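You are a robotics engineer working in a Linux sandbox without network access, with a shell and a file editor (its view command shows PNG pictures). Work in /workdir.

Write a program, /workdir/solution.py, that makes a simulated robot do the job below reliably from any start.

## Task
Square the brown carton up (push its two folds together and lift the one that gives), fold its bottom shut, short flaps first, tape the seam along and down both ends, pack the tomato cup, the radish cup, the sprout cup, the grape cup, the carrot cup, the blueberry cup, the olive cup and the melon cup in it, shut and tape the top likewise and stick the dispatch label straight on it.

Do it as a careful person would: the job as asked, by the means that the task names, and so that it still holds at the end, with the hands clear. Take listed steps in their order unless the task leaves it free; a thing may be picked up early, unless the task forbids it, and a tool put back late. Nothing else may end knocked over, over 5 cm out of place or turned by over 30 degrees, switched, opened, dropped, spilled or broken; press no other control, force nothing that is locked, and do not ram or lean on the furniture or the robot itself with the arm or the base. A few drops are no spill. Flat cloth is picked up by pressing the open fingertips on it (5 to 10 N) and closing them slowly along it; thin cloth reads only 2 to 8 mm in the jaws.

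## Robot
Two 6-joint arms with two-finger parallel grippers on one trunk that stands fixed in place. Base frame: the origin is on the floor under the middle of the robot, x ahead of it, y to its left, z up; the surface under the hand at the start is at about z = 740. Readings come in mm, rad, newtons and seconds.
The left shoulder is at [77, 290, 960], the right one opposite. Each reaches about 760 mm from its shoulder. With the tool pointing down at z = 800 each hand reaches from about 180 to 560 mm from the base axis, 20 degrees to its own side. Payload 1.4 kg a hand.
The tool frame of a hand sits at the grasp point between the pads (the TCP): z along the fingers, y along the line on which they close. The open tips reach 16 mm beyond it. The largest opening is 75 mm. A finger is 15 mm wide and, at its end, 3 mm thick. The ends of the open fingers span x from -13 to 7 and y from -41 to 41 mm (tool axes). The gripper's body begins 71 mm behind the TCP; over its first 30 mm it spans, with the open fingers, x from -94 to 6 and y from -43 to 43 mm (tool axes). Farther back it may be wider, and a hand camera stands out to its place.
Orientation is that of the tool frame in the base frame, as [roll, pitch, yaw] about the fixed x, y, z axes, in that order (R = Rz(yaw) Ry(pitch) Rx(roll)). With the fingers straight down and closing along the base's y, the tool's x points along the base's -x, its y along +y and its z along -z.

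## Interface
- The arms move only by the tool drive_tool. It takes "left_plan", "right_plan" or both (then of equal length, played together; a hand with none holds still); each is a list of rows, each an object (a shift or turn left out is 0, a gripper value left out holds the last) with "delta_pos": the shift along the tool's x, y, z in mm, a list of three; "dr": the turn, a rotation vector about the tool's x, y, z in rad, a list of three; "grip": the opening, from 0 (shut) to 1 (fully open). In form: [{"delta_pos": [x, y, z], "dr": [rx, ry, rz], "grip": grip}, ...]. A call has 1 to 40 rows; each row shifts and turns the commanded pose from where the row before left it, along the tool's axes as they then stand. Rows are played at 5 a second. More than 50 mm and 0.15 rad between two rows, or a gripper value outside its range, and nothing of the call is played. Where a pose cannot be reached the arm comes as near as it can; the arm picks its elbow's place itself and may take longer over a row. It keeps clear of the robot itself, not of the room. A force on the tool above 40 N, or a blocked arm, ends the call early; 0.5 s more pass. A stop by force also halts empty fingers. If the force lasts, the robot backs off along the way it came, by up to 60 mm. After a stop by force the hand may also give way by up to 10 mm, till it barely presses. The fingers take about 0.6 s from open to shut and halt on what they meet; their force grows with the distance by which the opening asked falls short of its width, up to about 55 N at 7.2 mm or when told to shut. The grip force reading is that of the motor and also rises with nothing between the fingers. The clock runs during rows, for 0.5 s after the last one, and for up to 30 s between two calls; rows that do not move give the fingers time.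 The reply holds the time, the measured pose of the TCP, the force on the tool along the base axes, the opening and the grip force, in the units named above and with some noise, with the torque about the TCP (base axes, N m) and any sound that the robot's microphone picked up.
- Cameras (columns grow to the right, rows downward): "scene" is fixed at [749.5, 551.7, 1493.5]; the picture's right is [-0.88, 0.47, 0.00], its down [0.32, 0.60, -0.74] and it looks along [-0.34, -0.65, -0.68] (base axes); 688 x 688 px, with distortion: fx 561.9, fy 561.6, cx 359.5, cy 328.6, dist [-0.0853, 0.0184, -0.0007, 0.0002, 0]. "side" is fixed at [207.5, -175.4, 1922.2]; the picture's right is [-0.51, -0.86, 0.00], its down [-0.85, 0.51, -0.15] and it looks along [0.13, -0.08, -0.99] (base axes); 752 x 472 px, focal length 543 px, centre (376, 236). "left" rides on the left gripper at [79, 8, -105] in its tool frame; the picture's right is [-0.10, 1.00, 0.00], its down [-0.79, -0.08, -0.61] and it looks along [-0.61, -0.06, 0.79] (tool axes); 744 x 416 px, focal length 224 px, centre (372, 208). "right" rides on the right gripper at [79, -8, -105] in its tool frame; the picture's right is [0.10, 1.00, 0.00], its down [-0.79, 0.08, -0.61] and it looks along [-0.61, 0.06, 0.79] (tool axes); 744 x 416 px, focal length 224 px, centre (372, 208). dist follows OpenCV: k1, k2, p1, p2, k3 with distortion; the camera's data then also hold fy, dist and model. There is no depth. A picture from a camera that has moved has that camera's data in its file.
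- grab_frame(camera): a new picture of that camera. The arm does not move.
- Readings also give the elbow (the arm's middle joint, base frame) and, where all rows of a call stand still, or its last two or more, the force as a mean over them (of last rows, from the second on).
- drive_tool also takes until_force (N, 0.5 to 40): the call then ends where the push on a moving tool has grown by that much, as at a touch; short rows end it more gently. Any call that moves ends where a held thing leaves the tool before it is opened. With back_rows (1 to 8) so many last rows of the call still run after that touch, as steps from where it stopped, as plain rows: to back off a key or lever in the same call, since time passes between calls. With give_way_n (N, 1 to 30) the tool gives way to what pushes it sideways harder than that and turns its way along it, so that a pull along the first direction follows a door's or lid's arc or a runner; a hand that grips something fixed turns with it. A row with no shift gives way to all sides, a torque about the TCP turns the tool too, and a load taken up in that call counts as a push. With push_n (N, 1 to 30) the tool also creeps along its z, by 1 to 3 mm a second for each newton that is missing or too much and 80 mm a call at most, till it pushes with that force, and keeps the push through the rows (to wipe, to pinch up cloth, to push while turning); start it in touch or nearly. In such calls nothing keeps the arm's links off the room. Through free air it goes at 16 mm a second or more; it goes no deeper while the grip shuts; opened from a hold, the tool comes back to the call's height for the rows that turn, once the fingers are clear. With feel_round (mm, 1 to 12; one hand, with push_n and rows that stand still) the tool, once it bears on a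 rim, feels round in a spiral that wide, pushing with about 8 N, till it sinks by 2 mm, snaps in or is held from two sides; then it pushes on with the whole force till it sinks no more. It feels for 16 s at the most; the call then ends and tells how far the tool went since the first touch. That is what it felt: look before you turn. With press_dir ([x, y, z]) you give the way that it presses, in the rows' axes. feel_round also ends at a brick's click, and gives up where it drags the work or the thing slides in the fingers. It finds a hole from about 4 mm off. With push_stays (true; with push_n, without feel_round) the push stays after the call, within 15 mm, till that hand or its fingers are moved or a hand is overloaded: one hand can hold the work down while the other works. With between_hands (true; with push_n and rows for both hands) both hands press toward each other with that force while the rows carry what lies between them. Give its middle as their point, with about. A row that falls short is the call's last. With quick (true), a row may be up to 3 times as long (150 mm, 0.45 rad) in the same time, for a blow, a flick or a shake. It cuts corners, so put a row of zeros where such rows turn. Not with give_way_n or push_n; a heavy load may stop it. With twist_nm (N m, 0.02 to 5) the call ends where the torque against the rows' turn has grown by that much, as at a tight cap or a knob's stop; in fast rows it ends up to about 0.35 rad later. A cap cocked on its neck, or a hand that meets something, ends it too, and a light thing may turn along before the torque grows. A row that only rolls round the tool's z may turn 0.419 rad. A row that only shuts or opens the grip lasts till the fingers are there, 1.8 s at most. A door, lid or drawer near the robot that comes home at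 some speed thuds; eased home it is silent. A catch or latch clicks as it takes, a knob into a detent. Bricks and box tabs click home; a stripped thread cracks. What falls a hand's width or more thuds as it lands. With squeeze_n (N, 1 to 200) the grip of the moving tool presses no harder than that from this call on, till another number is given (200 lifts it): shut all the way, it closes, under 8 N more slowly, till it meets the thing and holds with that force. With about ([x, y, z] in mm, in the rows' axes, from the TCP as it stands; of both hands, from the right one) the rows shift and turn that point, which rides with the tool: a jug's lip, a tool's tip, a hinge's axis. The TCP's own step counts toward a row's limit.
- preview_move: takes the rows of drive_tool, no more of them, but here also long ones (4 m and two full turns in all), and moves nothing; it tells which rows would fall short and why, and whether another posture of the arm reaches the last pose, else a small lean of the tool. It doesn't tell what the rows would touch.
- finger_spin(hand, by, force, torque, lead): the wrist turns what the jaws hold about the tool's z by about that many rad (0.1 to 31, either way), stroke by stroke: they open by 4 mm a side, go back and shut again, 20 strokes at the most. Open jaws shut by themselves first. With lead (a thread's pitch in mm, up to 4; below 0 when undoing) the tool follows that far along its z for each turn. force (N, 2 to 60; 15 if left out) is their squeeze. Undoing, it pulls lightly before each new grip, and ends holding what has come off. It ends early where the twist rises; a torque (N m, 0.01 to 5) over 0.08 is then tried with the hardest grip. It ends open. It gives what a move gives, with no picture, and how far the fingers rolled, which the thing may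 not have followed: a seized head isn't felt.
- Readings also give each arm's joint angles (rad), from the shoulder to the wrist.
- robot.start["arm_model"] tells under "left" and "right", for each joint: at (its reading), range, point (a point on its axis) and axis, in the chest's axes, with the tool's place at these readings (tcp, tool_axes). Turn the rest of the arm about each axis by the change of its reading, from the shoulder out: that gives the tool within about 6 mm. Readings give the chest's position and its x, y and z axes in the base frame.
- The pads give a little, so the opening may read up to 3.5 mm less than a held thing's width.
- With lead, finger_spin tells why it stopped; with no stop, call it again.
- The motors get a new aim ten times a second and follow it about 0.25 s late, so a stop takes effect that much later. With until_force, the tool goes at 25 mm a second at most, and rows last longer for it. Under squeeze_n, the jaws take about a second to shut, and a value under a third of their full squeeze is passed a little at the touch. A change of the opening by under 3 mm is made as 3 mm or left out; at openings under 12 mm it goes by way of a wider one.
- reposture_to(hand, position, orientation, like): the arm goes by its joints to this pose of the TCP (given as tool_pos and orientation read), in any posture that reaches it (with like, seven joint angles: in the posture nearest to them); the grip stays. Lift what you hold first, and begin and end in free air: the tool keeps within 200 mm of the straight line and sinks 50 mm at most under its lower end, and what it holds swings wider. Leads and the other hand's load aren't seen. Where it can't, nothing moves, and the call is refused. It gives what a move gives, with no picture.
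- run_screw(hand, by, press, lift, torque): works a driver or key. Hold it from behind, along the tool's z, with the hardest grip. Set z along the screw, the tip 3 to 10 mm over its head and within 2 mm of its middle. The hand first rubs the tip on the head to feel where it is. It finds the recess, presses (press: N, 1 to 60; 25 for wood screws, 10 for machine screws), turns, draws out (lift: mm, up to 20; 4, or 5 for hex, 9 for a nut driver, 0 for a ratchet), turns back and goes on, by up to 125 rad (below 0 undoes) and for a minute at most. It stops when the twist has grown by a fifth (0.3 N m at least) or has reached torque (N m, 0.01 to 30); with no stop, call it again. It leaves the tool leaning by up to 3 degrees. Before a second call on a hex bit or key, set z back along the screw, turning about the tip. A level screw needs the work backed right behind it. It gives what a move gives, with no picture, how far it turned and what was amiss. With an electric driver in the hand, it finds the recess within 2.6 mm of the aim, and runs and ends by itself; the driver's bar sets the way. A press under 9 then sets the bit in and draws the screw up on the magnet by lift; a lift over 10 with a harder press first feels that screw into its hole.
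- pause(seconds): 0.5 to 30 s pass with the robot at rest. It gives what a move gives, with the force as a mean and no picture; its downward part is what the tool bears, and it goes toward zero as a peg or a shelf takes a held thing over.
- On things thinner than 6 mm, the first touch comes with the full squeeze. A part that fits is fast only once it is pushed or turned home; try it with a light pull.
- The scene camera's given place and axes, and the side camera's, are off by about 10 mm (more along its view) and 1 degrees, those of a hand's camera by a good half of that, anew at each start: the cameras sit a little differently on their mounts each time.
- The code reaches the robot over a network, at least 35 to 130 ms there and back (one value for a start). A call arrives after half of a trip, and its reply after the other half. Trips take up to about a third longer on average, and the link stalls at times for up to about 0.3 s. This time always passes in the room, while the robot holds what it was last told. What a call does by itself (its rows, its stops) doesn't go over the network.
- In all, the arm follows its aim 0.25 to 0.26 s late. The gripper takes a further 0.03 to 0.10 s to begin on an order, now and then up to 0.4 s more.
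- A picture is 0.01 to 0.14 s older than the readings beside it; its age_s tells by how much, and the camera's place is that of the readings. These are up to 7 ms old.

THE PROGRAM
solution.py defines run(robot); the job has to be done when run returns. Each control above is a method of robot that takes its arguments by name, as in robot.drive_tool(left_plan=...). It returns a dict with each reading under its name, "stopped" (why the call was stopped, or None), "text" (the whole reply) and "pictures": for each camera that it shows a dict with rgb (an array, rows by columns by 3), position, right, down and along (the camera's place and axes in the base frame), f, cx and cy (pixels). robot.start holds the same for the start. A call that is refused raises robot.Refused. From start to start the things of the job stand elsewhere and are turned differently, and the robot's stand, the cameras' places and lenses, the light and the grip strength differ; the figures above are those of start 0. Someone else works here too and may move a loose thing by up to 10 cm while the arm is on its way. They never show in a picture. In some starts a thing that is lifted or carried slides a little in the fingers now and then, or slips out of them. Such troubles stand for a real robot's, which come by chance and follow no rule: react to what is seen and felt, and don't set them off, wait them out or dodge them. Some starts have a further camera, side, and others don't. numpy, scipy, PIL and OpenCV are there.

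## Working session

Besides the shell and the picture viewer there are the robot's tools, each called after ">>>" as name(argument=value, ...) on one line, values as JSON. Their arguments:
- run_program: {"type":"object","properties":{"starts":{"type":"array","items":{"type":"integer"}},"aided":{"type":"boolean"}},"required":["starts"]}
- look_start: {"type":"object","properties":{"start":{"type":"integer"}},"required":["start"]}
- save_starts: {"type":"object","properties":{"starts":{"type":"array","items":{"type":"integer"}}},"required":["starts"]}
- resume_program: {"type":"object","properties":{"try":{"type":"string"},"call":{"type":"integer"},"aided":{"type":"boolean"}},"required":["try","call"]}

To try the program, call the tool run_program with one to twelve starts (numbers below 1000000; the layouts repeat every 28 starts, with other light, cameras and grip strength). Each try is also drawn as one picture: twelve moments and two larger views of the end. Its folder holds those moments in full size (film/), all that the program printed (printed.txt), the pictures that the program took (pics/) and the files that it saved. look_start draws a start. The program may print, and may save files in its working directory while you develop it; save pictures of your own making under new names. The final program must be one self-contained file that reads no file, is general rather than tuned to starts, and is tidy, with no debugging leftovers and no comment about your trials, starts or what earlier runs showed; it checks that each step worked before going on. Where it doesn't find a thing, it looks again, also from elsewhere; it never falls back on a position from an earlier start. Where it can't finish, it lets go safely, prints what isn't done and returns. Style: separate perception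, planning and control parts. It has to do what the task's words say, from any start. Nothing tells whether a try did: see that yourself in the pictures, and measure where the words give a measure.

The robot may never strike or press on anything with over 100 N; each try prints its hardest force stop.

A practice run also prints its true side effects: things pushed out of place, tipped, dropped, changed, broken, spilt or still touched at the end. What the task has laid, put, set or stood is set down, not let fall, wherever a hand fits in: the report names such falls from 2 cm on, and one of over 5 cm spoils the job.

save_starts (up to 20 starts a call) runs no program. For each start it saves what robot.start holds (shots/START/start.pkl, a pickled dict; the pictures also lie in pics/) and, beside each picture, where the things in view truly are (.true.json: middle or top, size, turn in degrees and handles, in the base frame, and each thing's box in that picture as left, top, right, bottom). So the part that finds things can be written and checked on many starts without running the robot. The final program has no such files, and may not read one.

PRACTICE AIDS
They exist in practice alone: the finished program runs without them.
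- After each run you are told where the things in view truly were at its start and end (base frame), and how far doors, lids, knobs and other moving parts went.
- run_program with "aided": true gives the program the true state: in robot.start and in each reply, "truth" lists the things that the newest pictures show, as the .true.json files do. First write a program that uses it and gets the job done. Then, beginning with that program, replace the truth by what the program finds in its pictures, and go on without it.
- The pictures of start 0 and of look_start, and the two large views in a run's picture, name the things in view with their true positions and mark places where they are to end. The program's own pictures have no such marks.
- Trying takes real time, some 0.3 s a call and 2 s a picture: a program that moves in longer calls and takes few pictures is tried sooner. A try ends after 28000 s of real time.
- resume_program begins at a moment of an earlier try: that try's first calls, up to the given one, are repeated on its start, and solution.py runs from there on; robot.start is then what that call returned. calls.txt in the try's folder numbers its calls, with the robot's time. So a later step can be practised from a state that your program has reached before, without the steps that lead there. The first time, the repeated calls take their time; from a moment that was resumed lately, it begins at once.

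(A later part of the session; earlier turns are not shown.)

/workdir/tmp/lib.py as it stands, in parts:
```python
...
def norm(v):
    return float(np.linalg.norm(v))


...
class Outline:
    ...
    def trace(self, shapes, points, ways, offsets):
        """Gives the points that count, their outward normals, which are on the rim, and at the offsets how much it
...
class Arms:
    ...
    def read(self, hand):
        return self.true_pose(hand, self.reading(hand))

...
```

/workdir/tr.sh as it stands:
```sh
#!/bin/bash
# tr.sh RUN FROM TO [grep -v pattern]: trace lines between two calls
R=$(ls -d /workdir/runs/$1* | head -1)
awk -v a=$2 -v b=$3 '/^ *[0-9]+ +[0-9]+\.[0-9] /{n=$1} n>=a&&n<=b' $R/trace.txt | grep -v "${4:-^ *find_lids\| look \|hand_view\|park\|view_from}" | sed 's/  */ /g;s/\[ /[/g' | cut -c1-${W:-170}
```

>>> resume_program(try="115_start293", call=875, aided=true)

```text
start 293: the program ran to its end; ended at 2125 s after 182 calls; force stops 0; side effects: none; picture: runs/117_start293/film.png
truly, at the start (base frame, mm): brown carton middle [335.0, 65.0, 742.0], turned -90.0 degrees; tomato cup middle [226.0, 351.0, 770.0], turned -24.0 degrees; brown carton inside top [293.0, 65.0, 828.0], turned -90.0 degrees; radish cup middle [275.0, -515.0, 770.0], turned 91.0 degrees; sprout cup middle [516.0, 184.0, 770.0], turned -35.0 degrees; grape cup middle [370.0, 261.0, 770.0], turned -164.0 degrees; carrot cup middle [389.0, 447.0, 770.0], turned -98.0 degrees; blueberry cup middle [536.0, 405.0, 770.0], turned -47.0 degrees; olive cup middle [553.0, 101.0, 770.0], turned 94.0 degrees; melon cup middle [624.0, 394.0, 770.0], turned -179.0 degrees; dispatch label middle [410.0, -475.0, 815.0], turned -90.0 degrees; brown carton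 back bottom flap middle [244.0, -105.0, 752.0], turned to 0.0 degrees (shut 90.0, open 0.0); brown carton back wall middle [335.0, -105.0, 752.0], turned to 178.0 degrees (shut 90.0, open 0.0); brown carton right bottom flap middle [248.0, -145.0, 745.0], turned to -0.0 degrees (shut 90.0, open 0.0); brown carton front bottom flap middle [244.0, 65.0, 742.0], turned to 0.0 degrees (shut 90.0, open 0.0); brown carton right wall middle [335.0, -145.0, 745.0], turned to 2.0 degrees (shut 90.0, open 0.0)
truly, at the end (base frame, mm): brown carton middle [523.0, -80.0, 790.0], turned -86.0 degrees; dispatch label middle [410.0, -475.0, 815.0], turned -90.0 degrees; brown carton right top flap middle [442.0, -169.0, 834.0], turned to 89.9 degrees (shut 90.0, open 0.0); brown carton right wall middle [445.0, -212.0, 790.0], turned to 90.3 degrees (shut 90.0, open 0.0); brown carton left top flap middle [431.0, -2.0, 834.0], turned to 89.9 degrees (shut 90.0, open 0.0); brown carton front top flap middle [480.0, -83.0, 838.0], turned to 90.1 degrees (shut 90.0, open 0.0); brown carton back top flap middle [393.0, -88.0, 838.0], turned to 90.1 degrees (shut 90.0, open 0.0); label feeder middle [436.0, -475.0, 777.0], turned -90.0 degrees; brown carton left wall middle [428.0, 41.0, 790.0], turned to 90.3 degrees (shut 90.0, open 0.0); brown carton back wall middle [350.0, -91.0, 790.0], turned to 89.7 degrees (shut 90.0, open 0.0); red tape gun middle [259.0, -470.0, 769.0], turned -100.0 degrees; leaflet middle [724.0, -20.0, 873.0], turned -90.0 degrees
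truly, parts that move: brown carton back bottom flap turns from 90 (shut) to 0 (open) degrees: 0 at the start, -9.1 to 90.4 on the way, 90.1 at the end; brown carton back wall turns from 90 (shut) to 0 (open) degrees: 178 at the start, 45 to 178 on the way, 89.7 at the end; brown carton right bottom flap turns from 90 (shut) to 0 (open) degrees: -0 at the start, -0 to 152 on the way, 89.8 at the end; brown carton front bottom flap turns from 90 (shut) to 0 (open) degrees: 0 at the start, -3.1 to 90.4 on the way, 90.1 at the end; brown carton right wall turns from 90 (shut) to 0 (open) degrees: 2 at the start, 2 to 135 on the way, 90.3 at the end; brown carton left wall turns from 90 (shut) to 0 (open) degrees: 2 at the start, 2 to 117.7 on the way, 90.3 at the end; brown carton left bottom flap turns from 90 (shut) to 0 (open) degrees: 0 at the start, 0 to 156.8 on the way, 89.7 at the end; brown carton left top flap turns from 90 (shut) to 0 (open) degrees: 0 at the start, -1.4 to 107.3 on the way, 89.9 at the end
resumed at 875 off 1.5
Trouble: something is in the right arm's way
   mid 902 at [427. -82. 790.] yaw -19 pitch 0 roll -0 skew 90 up [90, 90, 90, 90] low [94, 93, 89, 89]
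   end 921 at [413. -84. 790.] yaw -81 pitch 0 roll -0 skew 90 up [90, 90, 90, 90] low [94, 93, 89, 89]
   [25, 0, 8] 936 at [453. -81. 790.] yaw -77 pitch -0 roll -0 skew 90 up [90, 90, 90, 90] low [94, 93, 89, 89]
   [0, 0, 0] 951 at [432. -84. 790.] yaw -86 pitch 0 roll -0 skew 90 up [90, 90, 90, 90] low [94, 93, 89, 89]
   [-20, 25, -8] 981 at [408. -60. 790.] yaw -94 pitch 0 roll -0 skew 90 up [90, 90, 90, 90] low [94, 93, 89, 89]
   [0, 0, 0] 1009 at [429. -81. 790.] yaw -85 pitch 0 roll -0 skew 90 up [90, 90, 90, 90] low [94, 93, 89, 89]
taped
```

```bash
cd /workdir; W=150 ./tr.sh 115_start289 150 215 | grep -v "^ *$" | cut -c1-150
```

```text
150 292.5 bend_past_squa:2607 L[443 52 766] e[0 1 0] a0 F[-1 0 1] o0.0 
151 293.4 bend_past_squa:2609 L[441 42 765] e[-1 0 1] a0 F[-5 1 2] o0.0 
152 296.9 bend_past_squa:2610 R[389 -365 928] e[-2 -1 1] a1 F[2 -1 1] o74.7 
153 298.5 bend_past_squa:2611 R[395 -308 881] e[-2 -1 1] a0 F[3 -4 -1] o74.7 
154 299.9 lean_on:2604 R[397 -275 887] e[-1 -3 -1] a1 F[5 -5 -2] o75.0 
155 301.5 lean_on:2604 R[400 -246 907] e[-2 -2 -1] a1 F[0 -2 -2] o75.0 
156 302.9 lean_on:2604 R[404 -213 920] e[-2 -2 -1] a0 F[4 -4 0] o75.0 
157 304.4 lean_on:2604 R[409 -173 919] e[-1 -1 0] a1 F[3 -3 1] o74.7 
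158 305.8 lean_on:2604 R[406 -169 898] e[3 4 9] a3 F[-4 -1 4] o75.0 
159 309.1 bend_past_squa:2615 L[461 223 954] e[-1 0 -1] a0 F[-10 -1 -3] o0.0 
160 310.3 lean_on:2604 R[409 -140 889] e[3 5 7] a3 F[-4 -1 2] o75.0 
161 311.7 lean_on:2604 R[412 -111 874] e[-1 2 4] a1 F[-2 -2 1] o74.7 
162 312.9 lean_on:2604 R[420 -89 866] e[1 3 7] a2 F[-2 -4 7] o74.7 
164 325.6 bend_past_squa:2620 R[399 -281 963] e[-1 -1 -1] a0 F[0 -1 -1] o74.7 
 fit_carton 0.97 at [434. -84. 829.] yaw -97 pitch 90 roll 0 skew 93 up [1, 2, 1, 2] low [0, 0, 0, 0]
 true at [434. -82. 828.] yaw -97 pitch 90 roll -0 skew 93 up [1, 0, 1, 0] low [0, 0, 0, 0]
 ===== stand_up
172 348.9 stand_up:2632 R[269 -64 937] e[-3 1 0] a0 F[-1 -1 3] o54.9 
173 350.5 stand_up:2633 R[328 -53 928] e[-2 -1 2] a0 F[-2 -3 2] o54.9 
174 351.9 stand_up:2634 R[328 -53 929] e[-2 -1 3] a0 F[-2 -2 2] o2.8 
175 357.4 stand_up:2638 R[493 -66 989] e[11 -1 9] a3 F[1 -2 6] o2.8 
176 358.2 let_go:2087 R[493 -66 989] e[11 -1 9] a3 F[1 -1 6] o2.8 
177 360.3 let_go:2088 R[498 -67 992] e[16 -1 12] a5 F[2 2 1] o50.5 right hand out of reach, approached as far as the arm can: row 1 (row 1: the arm ca
178 361.8 stand_up:2641 R[452 -82 1019] e[-15 0 -11] a0 F[3 2 -1] o50.5 
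182 370.6 anchor right
 fit_carton 0.90 at [419. -85. 874.] yaw -92 pitch 0 roll 0 skew 85 up [1, 1, 1, 5] low [0, 0, 0, 0]
 true at [423. -81. 875.] yaw -92 pitch 0 roll 0 skew 87 up [0, 0, 0, 4] low [0, 0, 0, 0]
 ===== seal_bottom
186 373.6 hook_short_fla:2700 L[403 61 1017] e[-1 -1 1] a1 F[-4 2 -1] o55.8 
187 379.4 hook_short_fla:2700 R[429 -231 1016] e[1 0 0] a1 F[-2 0 0] o56.4 
188 381.1 press_through:2686 L[399 29 1012] e[-2 2 -1] a1 F[5 0 3] o56.1 R[432 -198 1011] e[0 -2 -1] a1 F[4 -2 3] o56.4 
189 382.3 press_through:2686 L[399 23 1009] e[2 17 -4] a5 F[3 11 10] o56.4 R[434 -194 1006] e[1 -18 -6] a5 F[0 -12 8] o56.7 
190 383.2 press_through:2686 L[398 22 1008] e[1 20 -7] a6 F[4 10 10] o56.4 R[435 -191 1006] e[3 -20 -9] a7 F[-5 -11 4] o57.0 
191 384.0 press_through:2686 L[398 21 1007] e[2 23 -10] a7 F[1 13 9] o56.4 R[435 -191 1006] e[3 -24 -10] a8 F[2 -13 10] o57.0 
192 384.9 press_through:2686 L[398 21 1007] e[2 24 -11] a7 F[-3 15 6] o56.4 R[435 -191 1006] e[3 -24 -11] a8 F[2 -14 10] o57.0 
193 386.0 press_through:2686 L[397 17 995] e[3 30 -11] a9 F[-4 20 10] o56.7 R[439 -187 996] e[6 -32 -10] a10 F[-3 -19 12] o57.4 
194 386.8 press_through:2686 L[397 17 995] e[3 31 -11] a9 F[0 19 12] o56.7 R[439 -187 996] e[6 -32 -10] a10 F[-3 -19 11] o57.4 
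195 387.6 press_through:2686 L[397 17 995] e[3 31 -11] a9 F[0 19 12] o56.7 R[439 -187 996] e[6 -32 -10] a10 F[-3 -19 12] o57.4 
196 388.5 press_through:2686 L[397 17 995] e[3 31 -11] a9 F[0 18 12] o56.7 R[439 -187 996] e[6 -32 -10] a10 F[-4 -20 13] o57.4 
197 389.7 press_through:2686 L[389 5 979] e[-3 26 -11] a8 F[1 13 9] o56.7 R[443 -172 983] e[9 -25 -8] a8 F[2 -11 8] o57.0 
198 390.6 press_through:2686 L[389 5 979] e[-3 26 -12] a8 F[-1 14 7] o56.7 R[443 -172 983] e[9 -25 -8] a8 F[2 -12 8] o57.0 
199 391.4 press_through:2686 L[389 5 979] e[-3 26 -12] a8 F[0 13 7] o56.7 R[443 -172 983] e[9 -25 -8] a8 F[2 -12 8] o57.0 
200 392.2 press_through:2686 L[389 5 979] e[-3 26 -12] a8 F[0 13 7] o56.7 R[443 -172 983] e[9 -25 -8] a8 F[1 -12 8] o57.0 
201 393.9 press_through:2686 L[381 -5 970] e[-6 15 2] a12 F[-4 14 12] o46.5 R[443 -161 976] e[21 -13 7] a7 F[2 -10 18] o44.0 
202 394.8 press_through:2686 L[381 -5 970] e[-6 15 2] a12 F[-4 14 12] o46.5 R[443 -161 976] e[21 -13 7] a7 F[2 -10 17] o44.0 
203 395.6 press_through:2686 L[381 -5 970] e[-6 15 2] a12 F[-3 13 13] o46.5 R[443 -161 976] e[21 -13 7] a7 F[2 -10 16] o44.0 
204 396.4 press_through:2686 L[381 -5 970] e[-6 15 2] a12 F[-3 12 12] o46.5 R[443 -161 976] e[21 -13 7] a7 F[1 -9 17] o44.0 
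205 398.6 press_through:2686 L[373 -5 968] e[-18 6 25] a34 F[-6 4 3] o49.0 R[457 -174 977] e[43 -19 32] a16 F[-4 -3 19] o28.8 stopped in row 7 (right 
206 401.0 withdraw:2096 L[368 -2 980] e[-6 -23 -66] a14 F[1 -1 1] o28.2 stopped in row 4 (left hand): the held thing left the tool; the commanded pose
207 404.0 withdraw:2096 L[372 26 1042] e[-2 4 -3] a3 F[-7 4 -6] o29.4 
208 406.3 withdraw:2096 R[456 -195 1007] e[10 4 -47] a1 F[0 0 -1] o29.4 stopped in row 5 (left hand): the held thing left the tool; the commanded pose
209 408.2 withdraw:2096 L[373 23 1044] e[-1 1 -1] a1 F[-3 2 -2] o28.5 R[449 -202 1046] e[3 -2 -8] a1 F[0 0 -2] o29.4 
211 410.8 anchor left
214 418.1 anchor right
```

```bash
cd /workdir && grep -h "out of reach" runs/11[0-7]*/trace.txt | sed 's/  */ /g;s/\[ /[/g' | cut -c1-260 | head -20; grep "??" runs/117*/trace.txt; sed -n 175,179p runs/115_start289/calls.txt | cut -c1-300; grep -h -A1 "out of reach" runs/11[0-7]*/trace.txt | grep -v "out of reach\|^--" | sed 's/  */ /g;s/\[ /[/g' | cut -c1-140 | head -20
```

```text
802 1620.2 carry_by_tips:2447 L[244 -32 842] e[3 -13 13] a4 F[1 1 3] o0.0 left hand out of reach, approached as far as the arm can: row 22 (row 22: the arm would meet the robot's body; short by 18.0 mm an
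804 1623.6 carry_by_tips:2447 L[245 -20 838] e[4 -1 9] a4 F[1 1 3] o0.0 left hand out of reach, approached as far as the arm can: row 3 (row 3: the arm would meet the robot's body; short by 9.0 mm and 0
806 1626.3 carry_by_tips:2447 L[248 -19 839] e[7 0 9] a4 F[0 1 4] o0.0 left hand out of reach, approached as far as the arm can: row 3 (row 3: the arm would meet the robot's body; short by 10.0 mm and 
819 1646.4 carry_by_tips:2447 L[235 -30 838] e[-5 -11 9] a11 F[0 0 4] o0.0 left hand out of reach, approached as far as the arm can: row 25 (row 25: the arm would meet the robot's body; short by 10.0 mm an
821 1649.6 carry_by_tips:2447 L[244 -22 842] e[4 -2 13] a2 F[1 0 2] o0.0 left hand out of reach, approached as far as the arm can: row 2 (row 2: the arm would meet the robot's body; short by 17.0 mm and 
823 1651.5 carry_by_tips:2447 L[248 -20 841] e[8 -1 12] a1 F[0 0 3] o0.0 left hand out of reach, approached as far as the arm can: row 2 (row 2: the arm would meet the robot's body; short by 13.0 mm and 
834 1669.8 carry_by_tips:2447 L[234 -33 838] e[-7 -13 9] a11 F[-1 0 2] o0.0 left hand out of reach, approached as far as the arm can: row 25 (row 25: the arm would meet the robot's body; short by 11.0 mm an
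836 1672.9 carry_by_tips:2447 L[248 -22 841] e[7 -3 12] a1 F[0 0 3] o0.0 left hand out of reach, approached as far as the arm can: row 2 (row 2: the arm would meet the robot's body; short by 14.0 mm and 
838 1675.0 carry_by_tips:2447 L[248 -22 842] e[7 -3 13] a1 F[1 1 3] o0.0 left hand out of reach, approached as far as the arm can: row 2 (row 2: the arm would meet the robot's body; short by 15.0 mm and 
785 1611.5 carry_by_tips:2455 L[278 4 837] e[-4 -11 9] a3 F[-1 4 2] o0.0 left hand out of reach, approached as far as the arm can: row 11 (row 11: the arm would meet the robot's body; short by 5.0 mm and
787 1615.1 carry_by_tips:2455 L[289 11 841] e[6 -4 13] a3 F[0 1 4] o0.0 left hand out of reach, approached as far as the arm can: row 4 (row 4: the arm would meet the robot's body; short by 10.0 mm and 
789 1618.7 carry_by_tips:2455 L[282 3 841] e[-1 -12 14] a4 F[-1 0 3] o0.0 left hand out of reach, approached as far as the arm can: row 4 (row 4: the arm would meet the robot's body; short by 15.0 mm and 
800 1636.3 carry_by_tips:2455 L[280 7 830] e[-3 -8 2] a5 F[2 -3 -1] o0.0 left hand out of reach, approached as far as the arm can: row 17 (row 17: the arm would meet the robot's body; short by 8.0 mm and
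802 1639.8 carry_by_tips:2455 L[285 10 832] e[2 -5 4] a1 F[2 -4 -2] o0.0 left hand out of reach, approached as far as the arm can: row 4 (row 4: the arm would meet the robot's body; short by 6.0 mm and 0
804 1643.2 carry_by_tips:2455 L[285 13 830] e[3 -2 3] a1 F[0 -1 1] o0.0 left hand out of reach, approached as far as the arm can: row 4 (row 4: the arm would meet the robot's body; short by 4.0 mm and 0
815 1660.1 carry_by_tips:2455 L[279 7 832] e[-3 -9 5] a6 F[2 -4 -1] o0.0 left hand out of reach, approached as far as the arm can: row 17 (row 17: the arm would meet the robot's body; short by 9.0 mm and
817 1663.6 carry_by_tips:2455 L[285 9 831] e[3 -6 4] a2 F[0 -1 1] o0.0 left hand out of reach, approached as far as the arm can: row 4 (row 4: the arm would meet the robot's body; short by 8.0 mm and 0
819 1666.8 carry_by_tips:2455 L[286 9 832] e[4 -6 4] a2 F[2 -3 -2] o0.0 left hand out of reach, approached as far as the arm can: row 4 (row 4: the arm would meet the robot's body; short by 6.0 mm and 0
460 1026.0 let_go:1976 R[378 62 813] e[7 6 10] a3 F[-4 -3 1] o61.0 right hand out of reach, approached as far as the arm can: row 1 (row 1: the arm can't take that pose from this posture; short by 
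807 1656.6 let_go:1976 R[282 -507 773] e[12 0 4] a4 F[0 -1 0] o51.8 right hand out of reach, approached as far as the arm can: row 1 (row 1: the arm can't take that pose from this posture; short by 
      ?? come_to:2663 right [ 574. -186.  834.] j3 0.22 carton/b13 -4 arm 239: something is in the right arm's way
175 357.4 s drive_tool
176 358.2 s drive_tool
177 360.3 s drive_tool
178 361.8 s drive_tool
179 366.2 s drive_tool
803 1622.4 carry_by_tips:2447 L[277 -18 896] e[0 1 -3] a1 F[-1 1 -3] o0.0 
805 1625.2 carry_by_tips:2447 L[278 -18 897] e[2 2 -3] a1 F[0 -1 -3] o0.0 
807 1627.9 carry_by_tips:2447 L[278 -19 899] e[2 0 0] a1 F[-1 0 -3] o0.0 
820 1648.6 carry_by_tips:2447 L[267 -31 885] e[1 -1 -1] a1 F[2 -5 -1] o0.0 
822 1650.5 carry_by_tips:2447 L[269 -27 885] e[2 3 -1] a0 F[0 0 -3] o0.0 
824 1652.6 carry_by_tips:2447 L[268 -31 885] e[2 -2 -1] a1 F[0 0 -4] o0.0 
835 1672.0 carry_by_tips:2447 L[269 -29 886] e[3 0 0] a1 F[1 -2 -2] o0.0 
837 1674.1 carry_by_tips:2447 L[267 -30 885] e[1 0 -1] a0 F[2 -4 -2] o0.0 
839 1676.2 carry_by_tips:2447 L[266 -31 885] e[-1 -2 -1] a1 F[-2 1 -2] o0.0 
786 1613.6 carry_by_tips:2455 L[319 -10 909] e[2 1 1] a1 F[-4 3 -1] o0.0 
788 1617.1 carry_by_tips:2455 L[317 -11 909] e[0 0 1] a1 F[-5 3 -1] o0.0 
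790 1620.8 carry_by_tips:2455 L[319 -13 907] e[1 -1 -1] a1 F[-5 4 -1] o0.0 
801 1638.4 carry_by_tips:2455 L[305 -42 884] e[3 1 1] a1 F[-1 1 -2] o0.0 
803 1641.8 carry_by_tips:2455 L[303 -43 886] e[1 0 3] a1 F[2 -2 1] o0.0 
805 1645.1 carry_by_tips:2455 L[303 -43 885] e[0 -1 2] a1 F[0 1 -1] o0.0 
816 1662.2 carry_by_tips:2455 L[302 -42 881] e[2 -1 -1] a1 F[0 0 -4] o0.0 
818 1665.4 carry_by_tips:2455 L[302 -43 884] e[2 -2 3] a1 F[0 0 1] o0.0 
820 1668.7 carry_by_tips:2455 L[299 -42 882] e[-1 0 1] a1 F[-1 3 -1] o0.0 
461 1027.2 lower_into_car:2287 R[371 52 836] e[-6 -10 -15] a1 F[0 0 -4] o61.0 
808 1658.2 leave_gun:2359 R[259 -506 873] e[-11 1 -6] a0 F[-1 -1 -3] o51.8 
```

```bash
cd /workdir && python3 - <<'EOF'
import glob,re
for f in sorted(glob.glob('runs/1[01][0-9]_*/trace.txt')):
    L=open(f).read().split('\n'); out=[]
    for i,l in enumerate(L):
        if re.search(r' stand_up:\d+',l) and 'let_go' in L[i+1]:
            e=re.search(r'e\[([^\]]*)\] a(\d+)',l); 
            nxt=[x for x in L[i+1:i+6] if 'stand_up' in x]; e2=re.search(r'e\[([^\]]*)\]',nxt[0]).group(1) if nxt else ''
            t=[x for x in L[i:i+40] if 'true at' in x]
            if t: out.append('e[%s] a%s -> [%s] %s'%(' '.join(e.group(1).split()),e.group(2),' '.join(e2.split()),re.search(r'skew.*\] low',t[0]).group(0)[5:-4].replace(', ',' ').replace('up ','')))
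    if out: print(f[5:17].split('/')[0],' | '.join(out))
EOF
grep -n "" runs/115_start297/trace.txt | sed -n '/^[0-9]*:16[3-9] /p' | sed 's/  */ /g;s/\[ /[/g' | cut -c1-200
```

```text
100_start24 e[6 0 5] a2 -> [1 1 -2] 88 [0 0 0 1] | e[2 1 1] a1 -> [1 -1 -3] 88 [1 0 1 1] | e[2 0 2] a0 -> [] 92 [-3 4 9 -13] | e[1 -1 -2] a1 -> [] 92 [-3 5 12 -15]
101_start24 e[2 1 2] a1 -> [1 -2 -5] 88 [1 0 1 2]
102_start138 e[23 6 19] a8 -> [0 1 -1] 86 [0 0 0 2]
102_start61 e[41 -11 20] a12 -> [1 -5 -11] 90 [0 0 1 1]
102_start94 e[29 -5 20] a10 -> [2 0 -1] 86 [0 2 0 1]
107_start29 e[8 0 6] a3 -> [1 -1 -2] 86 [0 0 0 0]
109_start29 e[8 -3 10] a4 -> [-2 -1 -3] 87 [0 0 0 1]
109_start94 e[7 0 9] a3 -> [-10 1 -13] 88 [0 0 0 1]
110_start94 e[0 1 3] a1 -> [-2 0 -3] 88 [0 1 1 1]
112_start11 e[9 -4 7] a3 -> [-1 -1 -3] 86 [0 0 0 0] | e[0 -3 3] a1 -> [0 -3 -1] 88 [1 1 1 1]
112_start196 e[8 -3 7] a3 -> [0 -2 -1] 88 [0 0 0 0] | e[2 0 3] a1 -> [-1 -1 -4] 88 [0 1 1 1]
112_start197 e[10 0 7] a3 -> [1 -1 -3] 86 [0 0 0 0] | e[3 -1 3] a1 -> [1 0 -5] 88 [-1 1 1 0]
112_start198 e[7 -2 8] a3 -> [0 1 -3] 87 [0 0 0 0] | e[-1 -2 0] a0 -> [-2 -1 -5] 88 [0 1 1 1]
112_start200 e[8 -3 7] a3 -> [1 -1 -3] 87 [0 0 0 0] | e[1 -4 3] a1 -> [0 -2 -3] 88 [0 1 1 1]
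112_start201 e[9 -5 9] a4 -> [-1 0 0] 87 [0 0 0 2]
112_start202 e[9 -2 6] a3 -> [1 1 -4] 87 [0 0 0 0] | e[3 3 0] a1 -> [3 1 -5] 88 [1 1 1 1]
115_start288 e[9 -1 7] a3 -> [1 1 -3] 88 [0 0 0 1] | e[0 3 2] a1 -> [0 1 -1] 88 [1 1 1 1]
115_start289 e[11 -1 9] a3 -> [-15 0 -11] 87 [0 0 0 4]
115_start290 e[10 0 8] a3 -> [2 0 -1] 89 [0 0 0 1]
115_start291 e[8 -5 10] a4 -> [-10 6 -11] 81 [0 0 0 1]
115_start292 e[11 -1 9] a3 -> [3 1 0] 88 [0 0 0 0] | e[4 3 7] a1 -> [3 1 -1] 88 [0 1 1 1]
115_start293 e[7 -3 7] a3 -> [-1 -1 -4] 86 [0 0 0 0] | e[-1 1 2] a0 -> [-2 -1 -2] 88 [1 1 1 1]
115_start294 e[9 -2 6] a3 -> [-9 3 -8] 88 [0 0 0 1] | e[1 1 3] a1 -> [2 0 -2] 88 [0 1 1 1]
115_start295 e[9 -1 9] a2 -> [3 0 1] 88 [0 0 0 1] | e[5 3 5] a1 -> [4 2 -1] 88 [0 1 1 2]
115_start296 e[9 -2 7] a3 -> [3 0 2] 87 [0 0 0 0] | e[1 1 2] a1 -> [0 0 -1] 88 [1 1 1 1]
115_start297 e[9 -2 7] a3 -> [2 1 -2] 86 [0 0 0 1] | e[0 1 2] a1 -> [-1 2 -3] 89 [1 1 1 1]
250:163 307.0 squeeze:2567 L[392 129 756] e[-16 42 -6] a11 F[-2 11 6] o0.0 R[434 -280 840] e[6 -35 -10] a10 F[7 -10 0] o0.0 
251:164 308.3 squeeze:2567 L[392 129 756] e[-15 43 -5] a11 F[6 14 10] o0.0 R[436 -270 866] e[8 -45 -9] a12 F[9 -18 4] o0.0 
252:165 309.4 squeeze:2567 L[392 129 757] e[-13 60 -20] a16 F[5 17 3] o0.0 R[437 -262 891] e[9 -44 -8] a12 F[2 -17 3] o0.0 
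253:166 310.4 squeeze:2567 L[391 126 756] e[-15 75 -21] a20 F[6 29 18] o0.0 R[437 -256 907] e[10 -50 -7] a14 F[6 -19 6] o0.0 
254:167 311.3 squeeze:2567 L[386 140 756] e[-20 103 -19] a32 F[-4 2 3] o0.4 R[438 -260 908] e[12 -69 -10] a15 F[-3 -1 1] o0.0 stopped in row 2 (left hand): the force on the tool passed its limit at 53
255:168 312.0 let_go:2087 L[389 131 757] e[3 -9 0] a3 F[-1 2 4] o0.0 
256:169 313.6 let_go:2088 L[390 128 758] e[4 -12 2] a4 F[1 0 1] o14.8 
```

```bash
cd /workdir && W=140 ./tr.sh 115_start297 140 164 | grep -v "^ *$" | tail -22; echo; grep -m11 "squeeze:" runs/115_start296/trace.txt | tail -9| sed 's/  */ /g;s/\[ /[/g;s/squeeze:[0-9]*//;s/o0.0//g' | cut -c1-140; for s in 288 289 290 291 292 293 294 295; do grep "squeeze:" runs/115_start$s/trace.txt | tail -9 | head -6 | sed 's/  */ /g;s/\[ /[/g' | grep -o "L\[[^]]*\] e\[[^]]*\]" | sed 's/L\[[0-9]* [-0-9]* /z/;s/\] e/ /' | tr '\n' ' '; echo; done
```

```text
140 271.9 squeeze:2567 L[375 123 757] e[-19 13 0] a5 F[-9 6 4] o0.0 R[427 -299 759] e[3 -12 -1] a3 F[-4 -4 1] o0.0 
141 272.9 squeeze:2567 L[391 123 757] e[-14 13 0] a4 F[-9 6 3] o0.0 R[435 -299 759] e[3 -13 -1] a4 F[-5 -5 0] o0.0 
142 275.7 fetch:2584 L[396 135 845] e[-2 -1 -1] a0 F[-1 0 -3] o0.0 R[436 -316 844] e[-1 -2 -2] a0 F[2 0 -3] o0.0 
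 fit_carton 0.98 at [419. -88. 747.] yaw -84 pitch 90 roll 0 skew 2 up [0, 0, 1, 1] low [0, 0, 0, 0]
 true at [417. -88. 747.] yaw -84 pitch 90 roll 0 skew 2 up [0, 0, 0, 0] low [0, 0, 0, 0]
149 290.8 come_beside_fo:2572 L[389 136 847] e[-3 1 1] a0 F[-5 2 0] o0.0 
150 292.5 come_beside_fo:2572 R[436 -314 847] e[-3 0 1] a0 F[0 0 2] o0.0 
 fit_carton 0.99 at [419. -89. 747.] yaw -84 pitch 90 roll 0 skew 2 up [0, 0, 1, 1] low [0, 0, 0, 0]
 true at [417. -88. 747.] yaw -84 pitch 90 roll 0 skew 2 up [0, 0, 1, 1] low [0, 0, 0, 0]
155 294.3 come_beside_fo:2575 L[391 137 780] e[-1 2 2] a0 F[-1 -1 3] o0.0 R[437 -314 778] e[-2 0 0] a0 F[0 0 3] o0.0 
156 295.1 come_beside_fo:2577 L[391 135 777] e[-1 2 2] a0 F[-4 2 1] o0.0 
157 295.8 come_beside_fo:2577 R[439 -313 778] e[-3 1 0] a0 F[-5 0 1] o0.0 
158 297.0 come_beside_fo:2578 L[392 135 756] e[-1 2 2] a0 F[-2 2 4] o0.0 R[441 -314 758] e[-1 0 2] a0 F[0 0 1] o0.0 
159 298.8 squeeze:2567 L[392 132 756] e[-8 22 -1] a6 F[4 6 7] o0.8 R[435 -291 758] e[0 -5 -1] a1 F[2 -1 1] o0.0 
160 300.9 squeeze:2567 L[392 129 756] e[-21 53 -8] a14 F[-1 21 9] o0.0 R[435 -286 763] e[7 -34 -8] a9 F[-2 -12 -1] o0.0 
161 303.5 squeeze:2567 L[392 124 757] e[-31 87 -26] a24 F[-8 32 8] o0.0 R[433 -282 769] e[15 -66 -23] a19 F[4 -24 -1] o0.0 
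162 305.4 squeeze:2567 L[393 124 757] e[-31 87 -26] a24 F[-5 31 7] o0.0 R[433 -281 800] e[15 -65 -23] a19 F[2 -24 -1] o0.0 
163 307.0 squeeze:2567 L[392 129 756] e[-16 42 -6] a11 F[-2 11 6] o0.0 R[434 -280 840] e[6 -35 -10] a10 F[7 -10 0] o0.0 
164 308.3 squeeze:2567 L[392 129 756] e[-15 43 -5] a11 F[6 14 10] o0.0 R[436 -270 866] e[8 -45 -9] a12 F[9 -18 4] o0.0 

139 283.6  L[374 93 757] e[-6 14 0] a4 F[-6 6 2]  R[376 -331 759] e[2 -12 -1] a4 F[-5 -4 1]  
140 285.0  L[395 93 756] e[-7 14 0] a4 F[-6 6 2]  R[397 -331 759] e[1 -13 -1] a4 F[-5 -4 2]  
141 286.4  L[415 93 756] e[-7 13 -1] a4 F[-6 5 2]  R[418 -331 759] e[1 -14 -1] a4 F[-5 -3 1]  
159 305.7  L[395 91 756] e[-4 13 -1] a4 F[6 2 0]  R[420 -331 758] e[2 -12 -2] a3 F[4 -6 0]  
160 308.0  L[393 88 756] e[-17 45 -9] a12 F[4 14 2]  R[421 -325 762] e[10 -41 -10] a12 F[0 -18 -2]  
161 310.6  L[395 83 757] e[-26 81 -28] a22 F[-6 30 0]  R[420 -322 770] e[17 -72 -23] a22 F[7 -28 -1]  
162 312.6  L[396 83 757] e[-25 80 -28] a22 F[-5 28 0]  R[418 -318 802] e[14 -68 -22] a22 F[3 -25 2]  
163 314.2  L[395 89 756] e[-12 34 -7] a9 F[8 7 -2]  R[416 -309 840] e[3 -31 -10] a10 F[2 -10 2]  
164 315.5  L[395 90 755] e[-9 32 -6] a9 F[2 8 2]  R[415 -285 871] e[2 -30 -4] a9 F[1 -14 8]  
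z756 [-11 31 -5] z755 [-11 38 -4] z771 [-4 8 -6] z773 [-2 7 -4] z771 [0 6 -3] z769 [-1 4 -4] 
z754 [1 31 -4] z754 [1 38 -3] z769 [0 8 -7] z771 [1 6 -5] z769 [1 6 -4] z768 [1 5 -4] 
z755 [-1 32 -4] z754 [-1 37 -4] z770 [-1 8 -6] z772 [1 7 -3] z771 [2 6 -3] z767 [0 4 -5] 
z755 [-5 31 -5] z755 [-4 38 -4] z770 [-4 10 -6] z772 [-3 8 -4] z771 [-1 9 -3] z769 [-1 6 -3] 
z756 [-10 33 -5] z756 [-8 34 -5] z771 [-1 10 -6] z774 [-1 7 -3] z773 [1 4 -2] z770 [1 4 -3] 
z755 [-7 31 -4] z755 [-8 36 -4] z771 [-5 9 -5] z773 [-3 6 -3] z772 [-3 6 -3] z770 [-2 4 -2] 
z755 [-8 32 -6] z755 [-7 31 -5] z771 [-4 11 -7] z772 [-1 6 -4] z770 [0 6 -5] z767 [0 5 -5] 
z756 [-5 32 -4] z755 [-5 36 -3] z772 [0 7 -4] z774 [1 8 -2] z773 [2 7 -2] z770 [2 5 -2] 
```

```bash
cd /workdir && python3 - <<'EOF'
import glob,re,numpy as np
out=[]
for f in sorted(glob.glob('runs/1[01][0-9]_*/trace.txt')):
    L=open(f).read().split('\n'); run=[]
    for l in L+['']:
        if ' squeeze:' in l:
            p=[np.array(re.search(h+r'\[([^\]]*)\]',l).group(1).split(),float) for h in 'LR']; run.append((np.linalg.norm(p[0]-p[1]),p[1][2]))
        else:
            if len(run)>5 and run[4][1]>820: out.append('%s:%.0f/%.0f'%(f[5:17].split('/')[0].replace('_start','.'),run[0][0],run[4][0]-run[0][0]))
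            run=[]
print(' '.join(out))
EOF
```

```text
100.24:423/-12 102.138:423/-12 102.29:422/-13 102.61:424/-13 102.94:421/-12 104.29:423/-16 109.29:423/-17 109.94:423/-15 112.11:422/-15 112.196:423/-17 112.197:423/-17 112.198:423/-16 112.200:423/-15 112.201:425/-15 112.202:423/-15 115.288:425/-15 115.289:423/-15 115.290:423/-14 115.291:425/-16 115.292:424/-16 115.293:423/-15 115.294:421/-15 115.295:425/-17 115.296:423/-15 115.297:425/-6 115.297:423/-15
```

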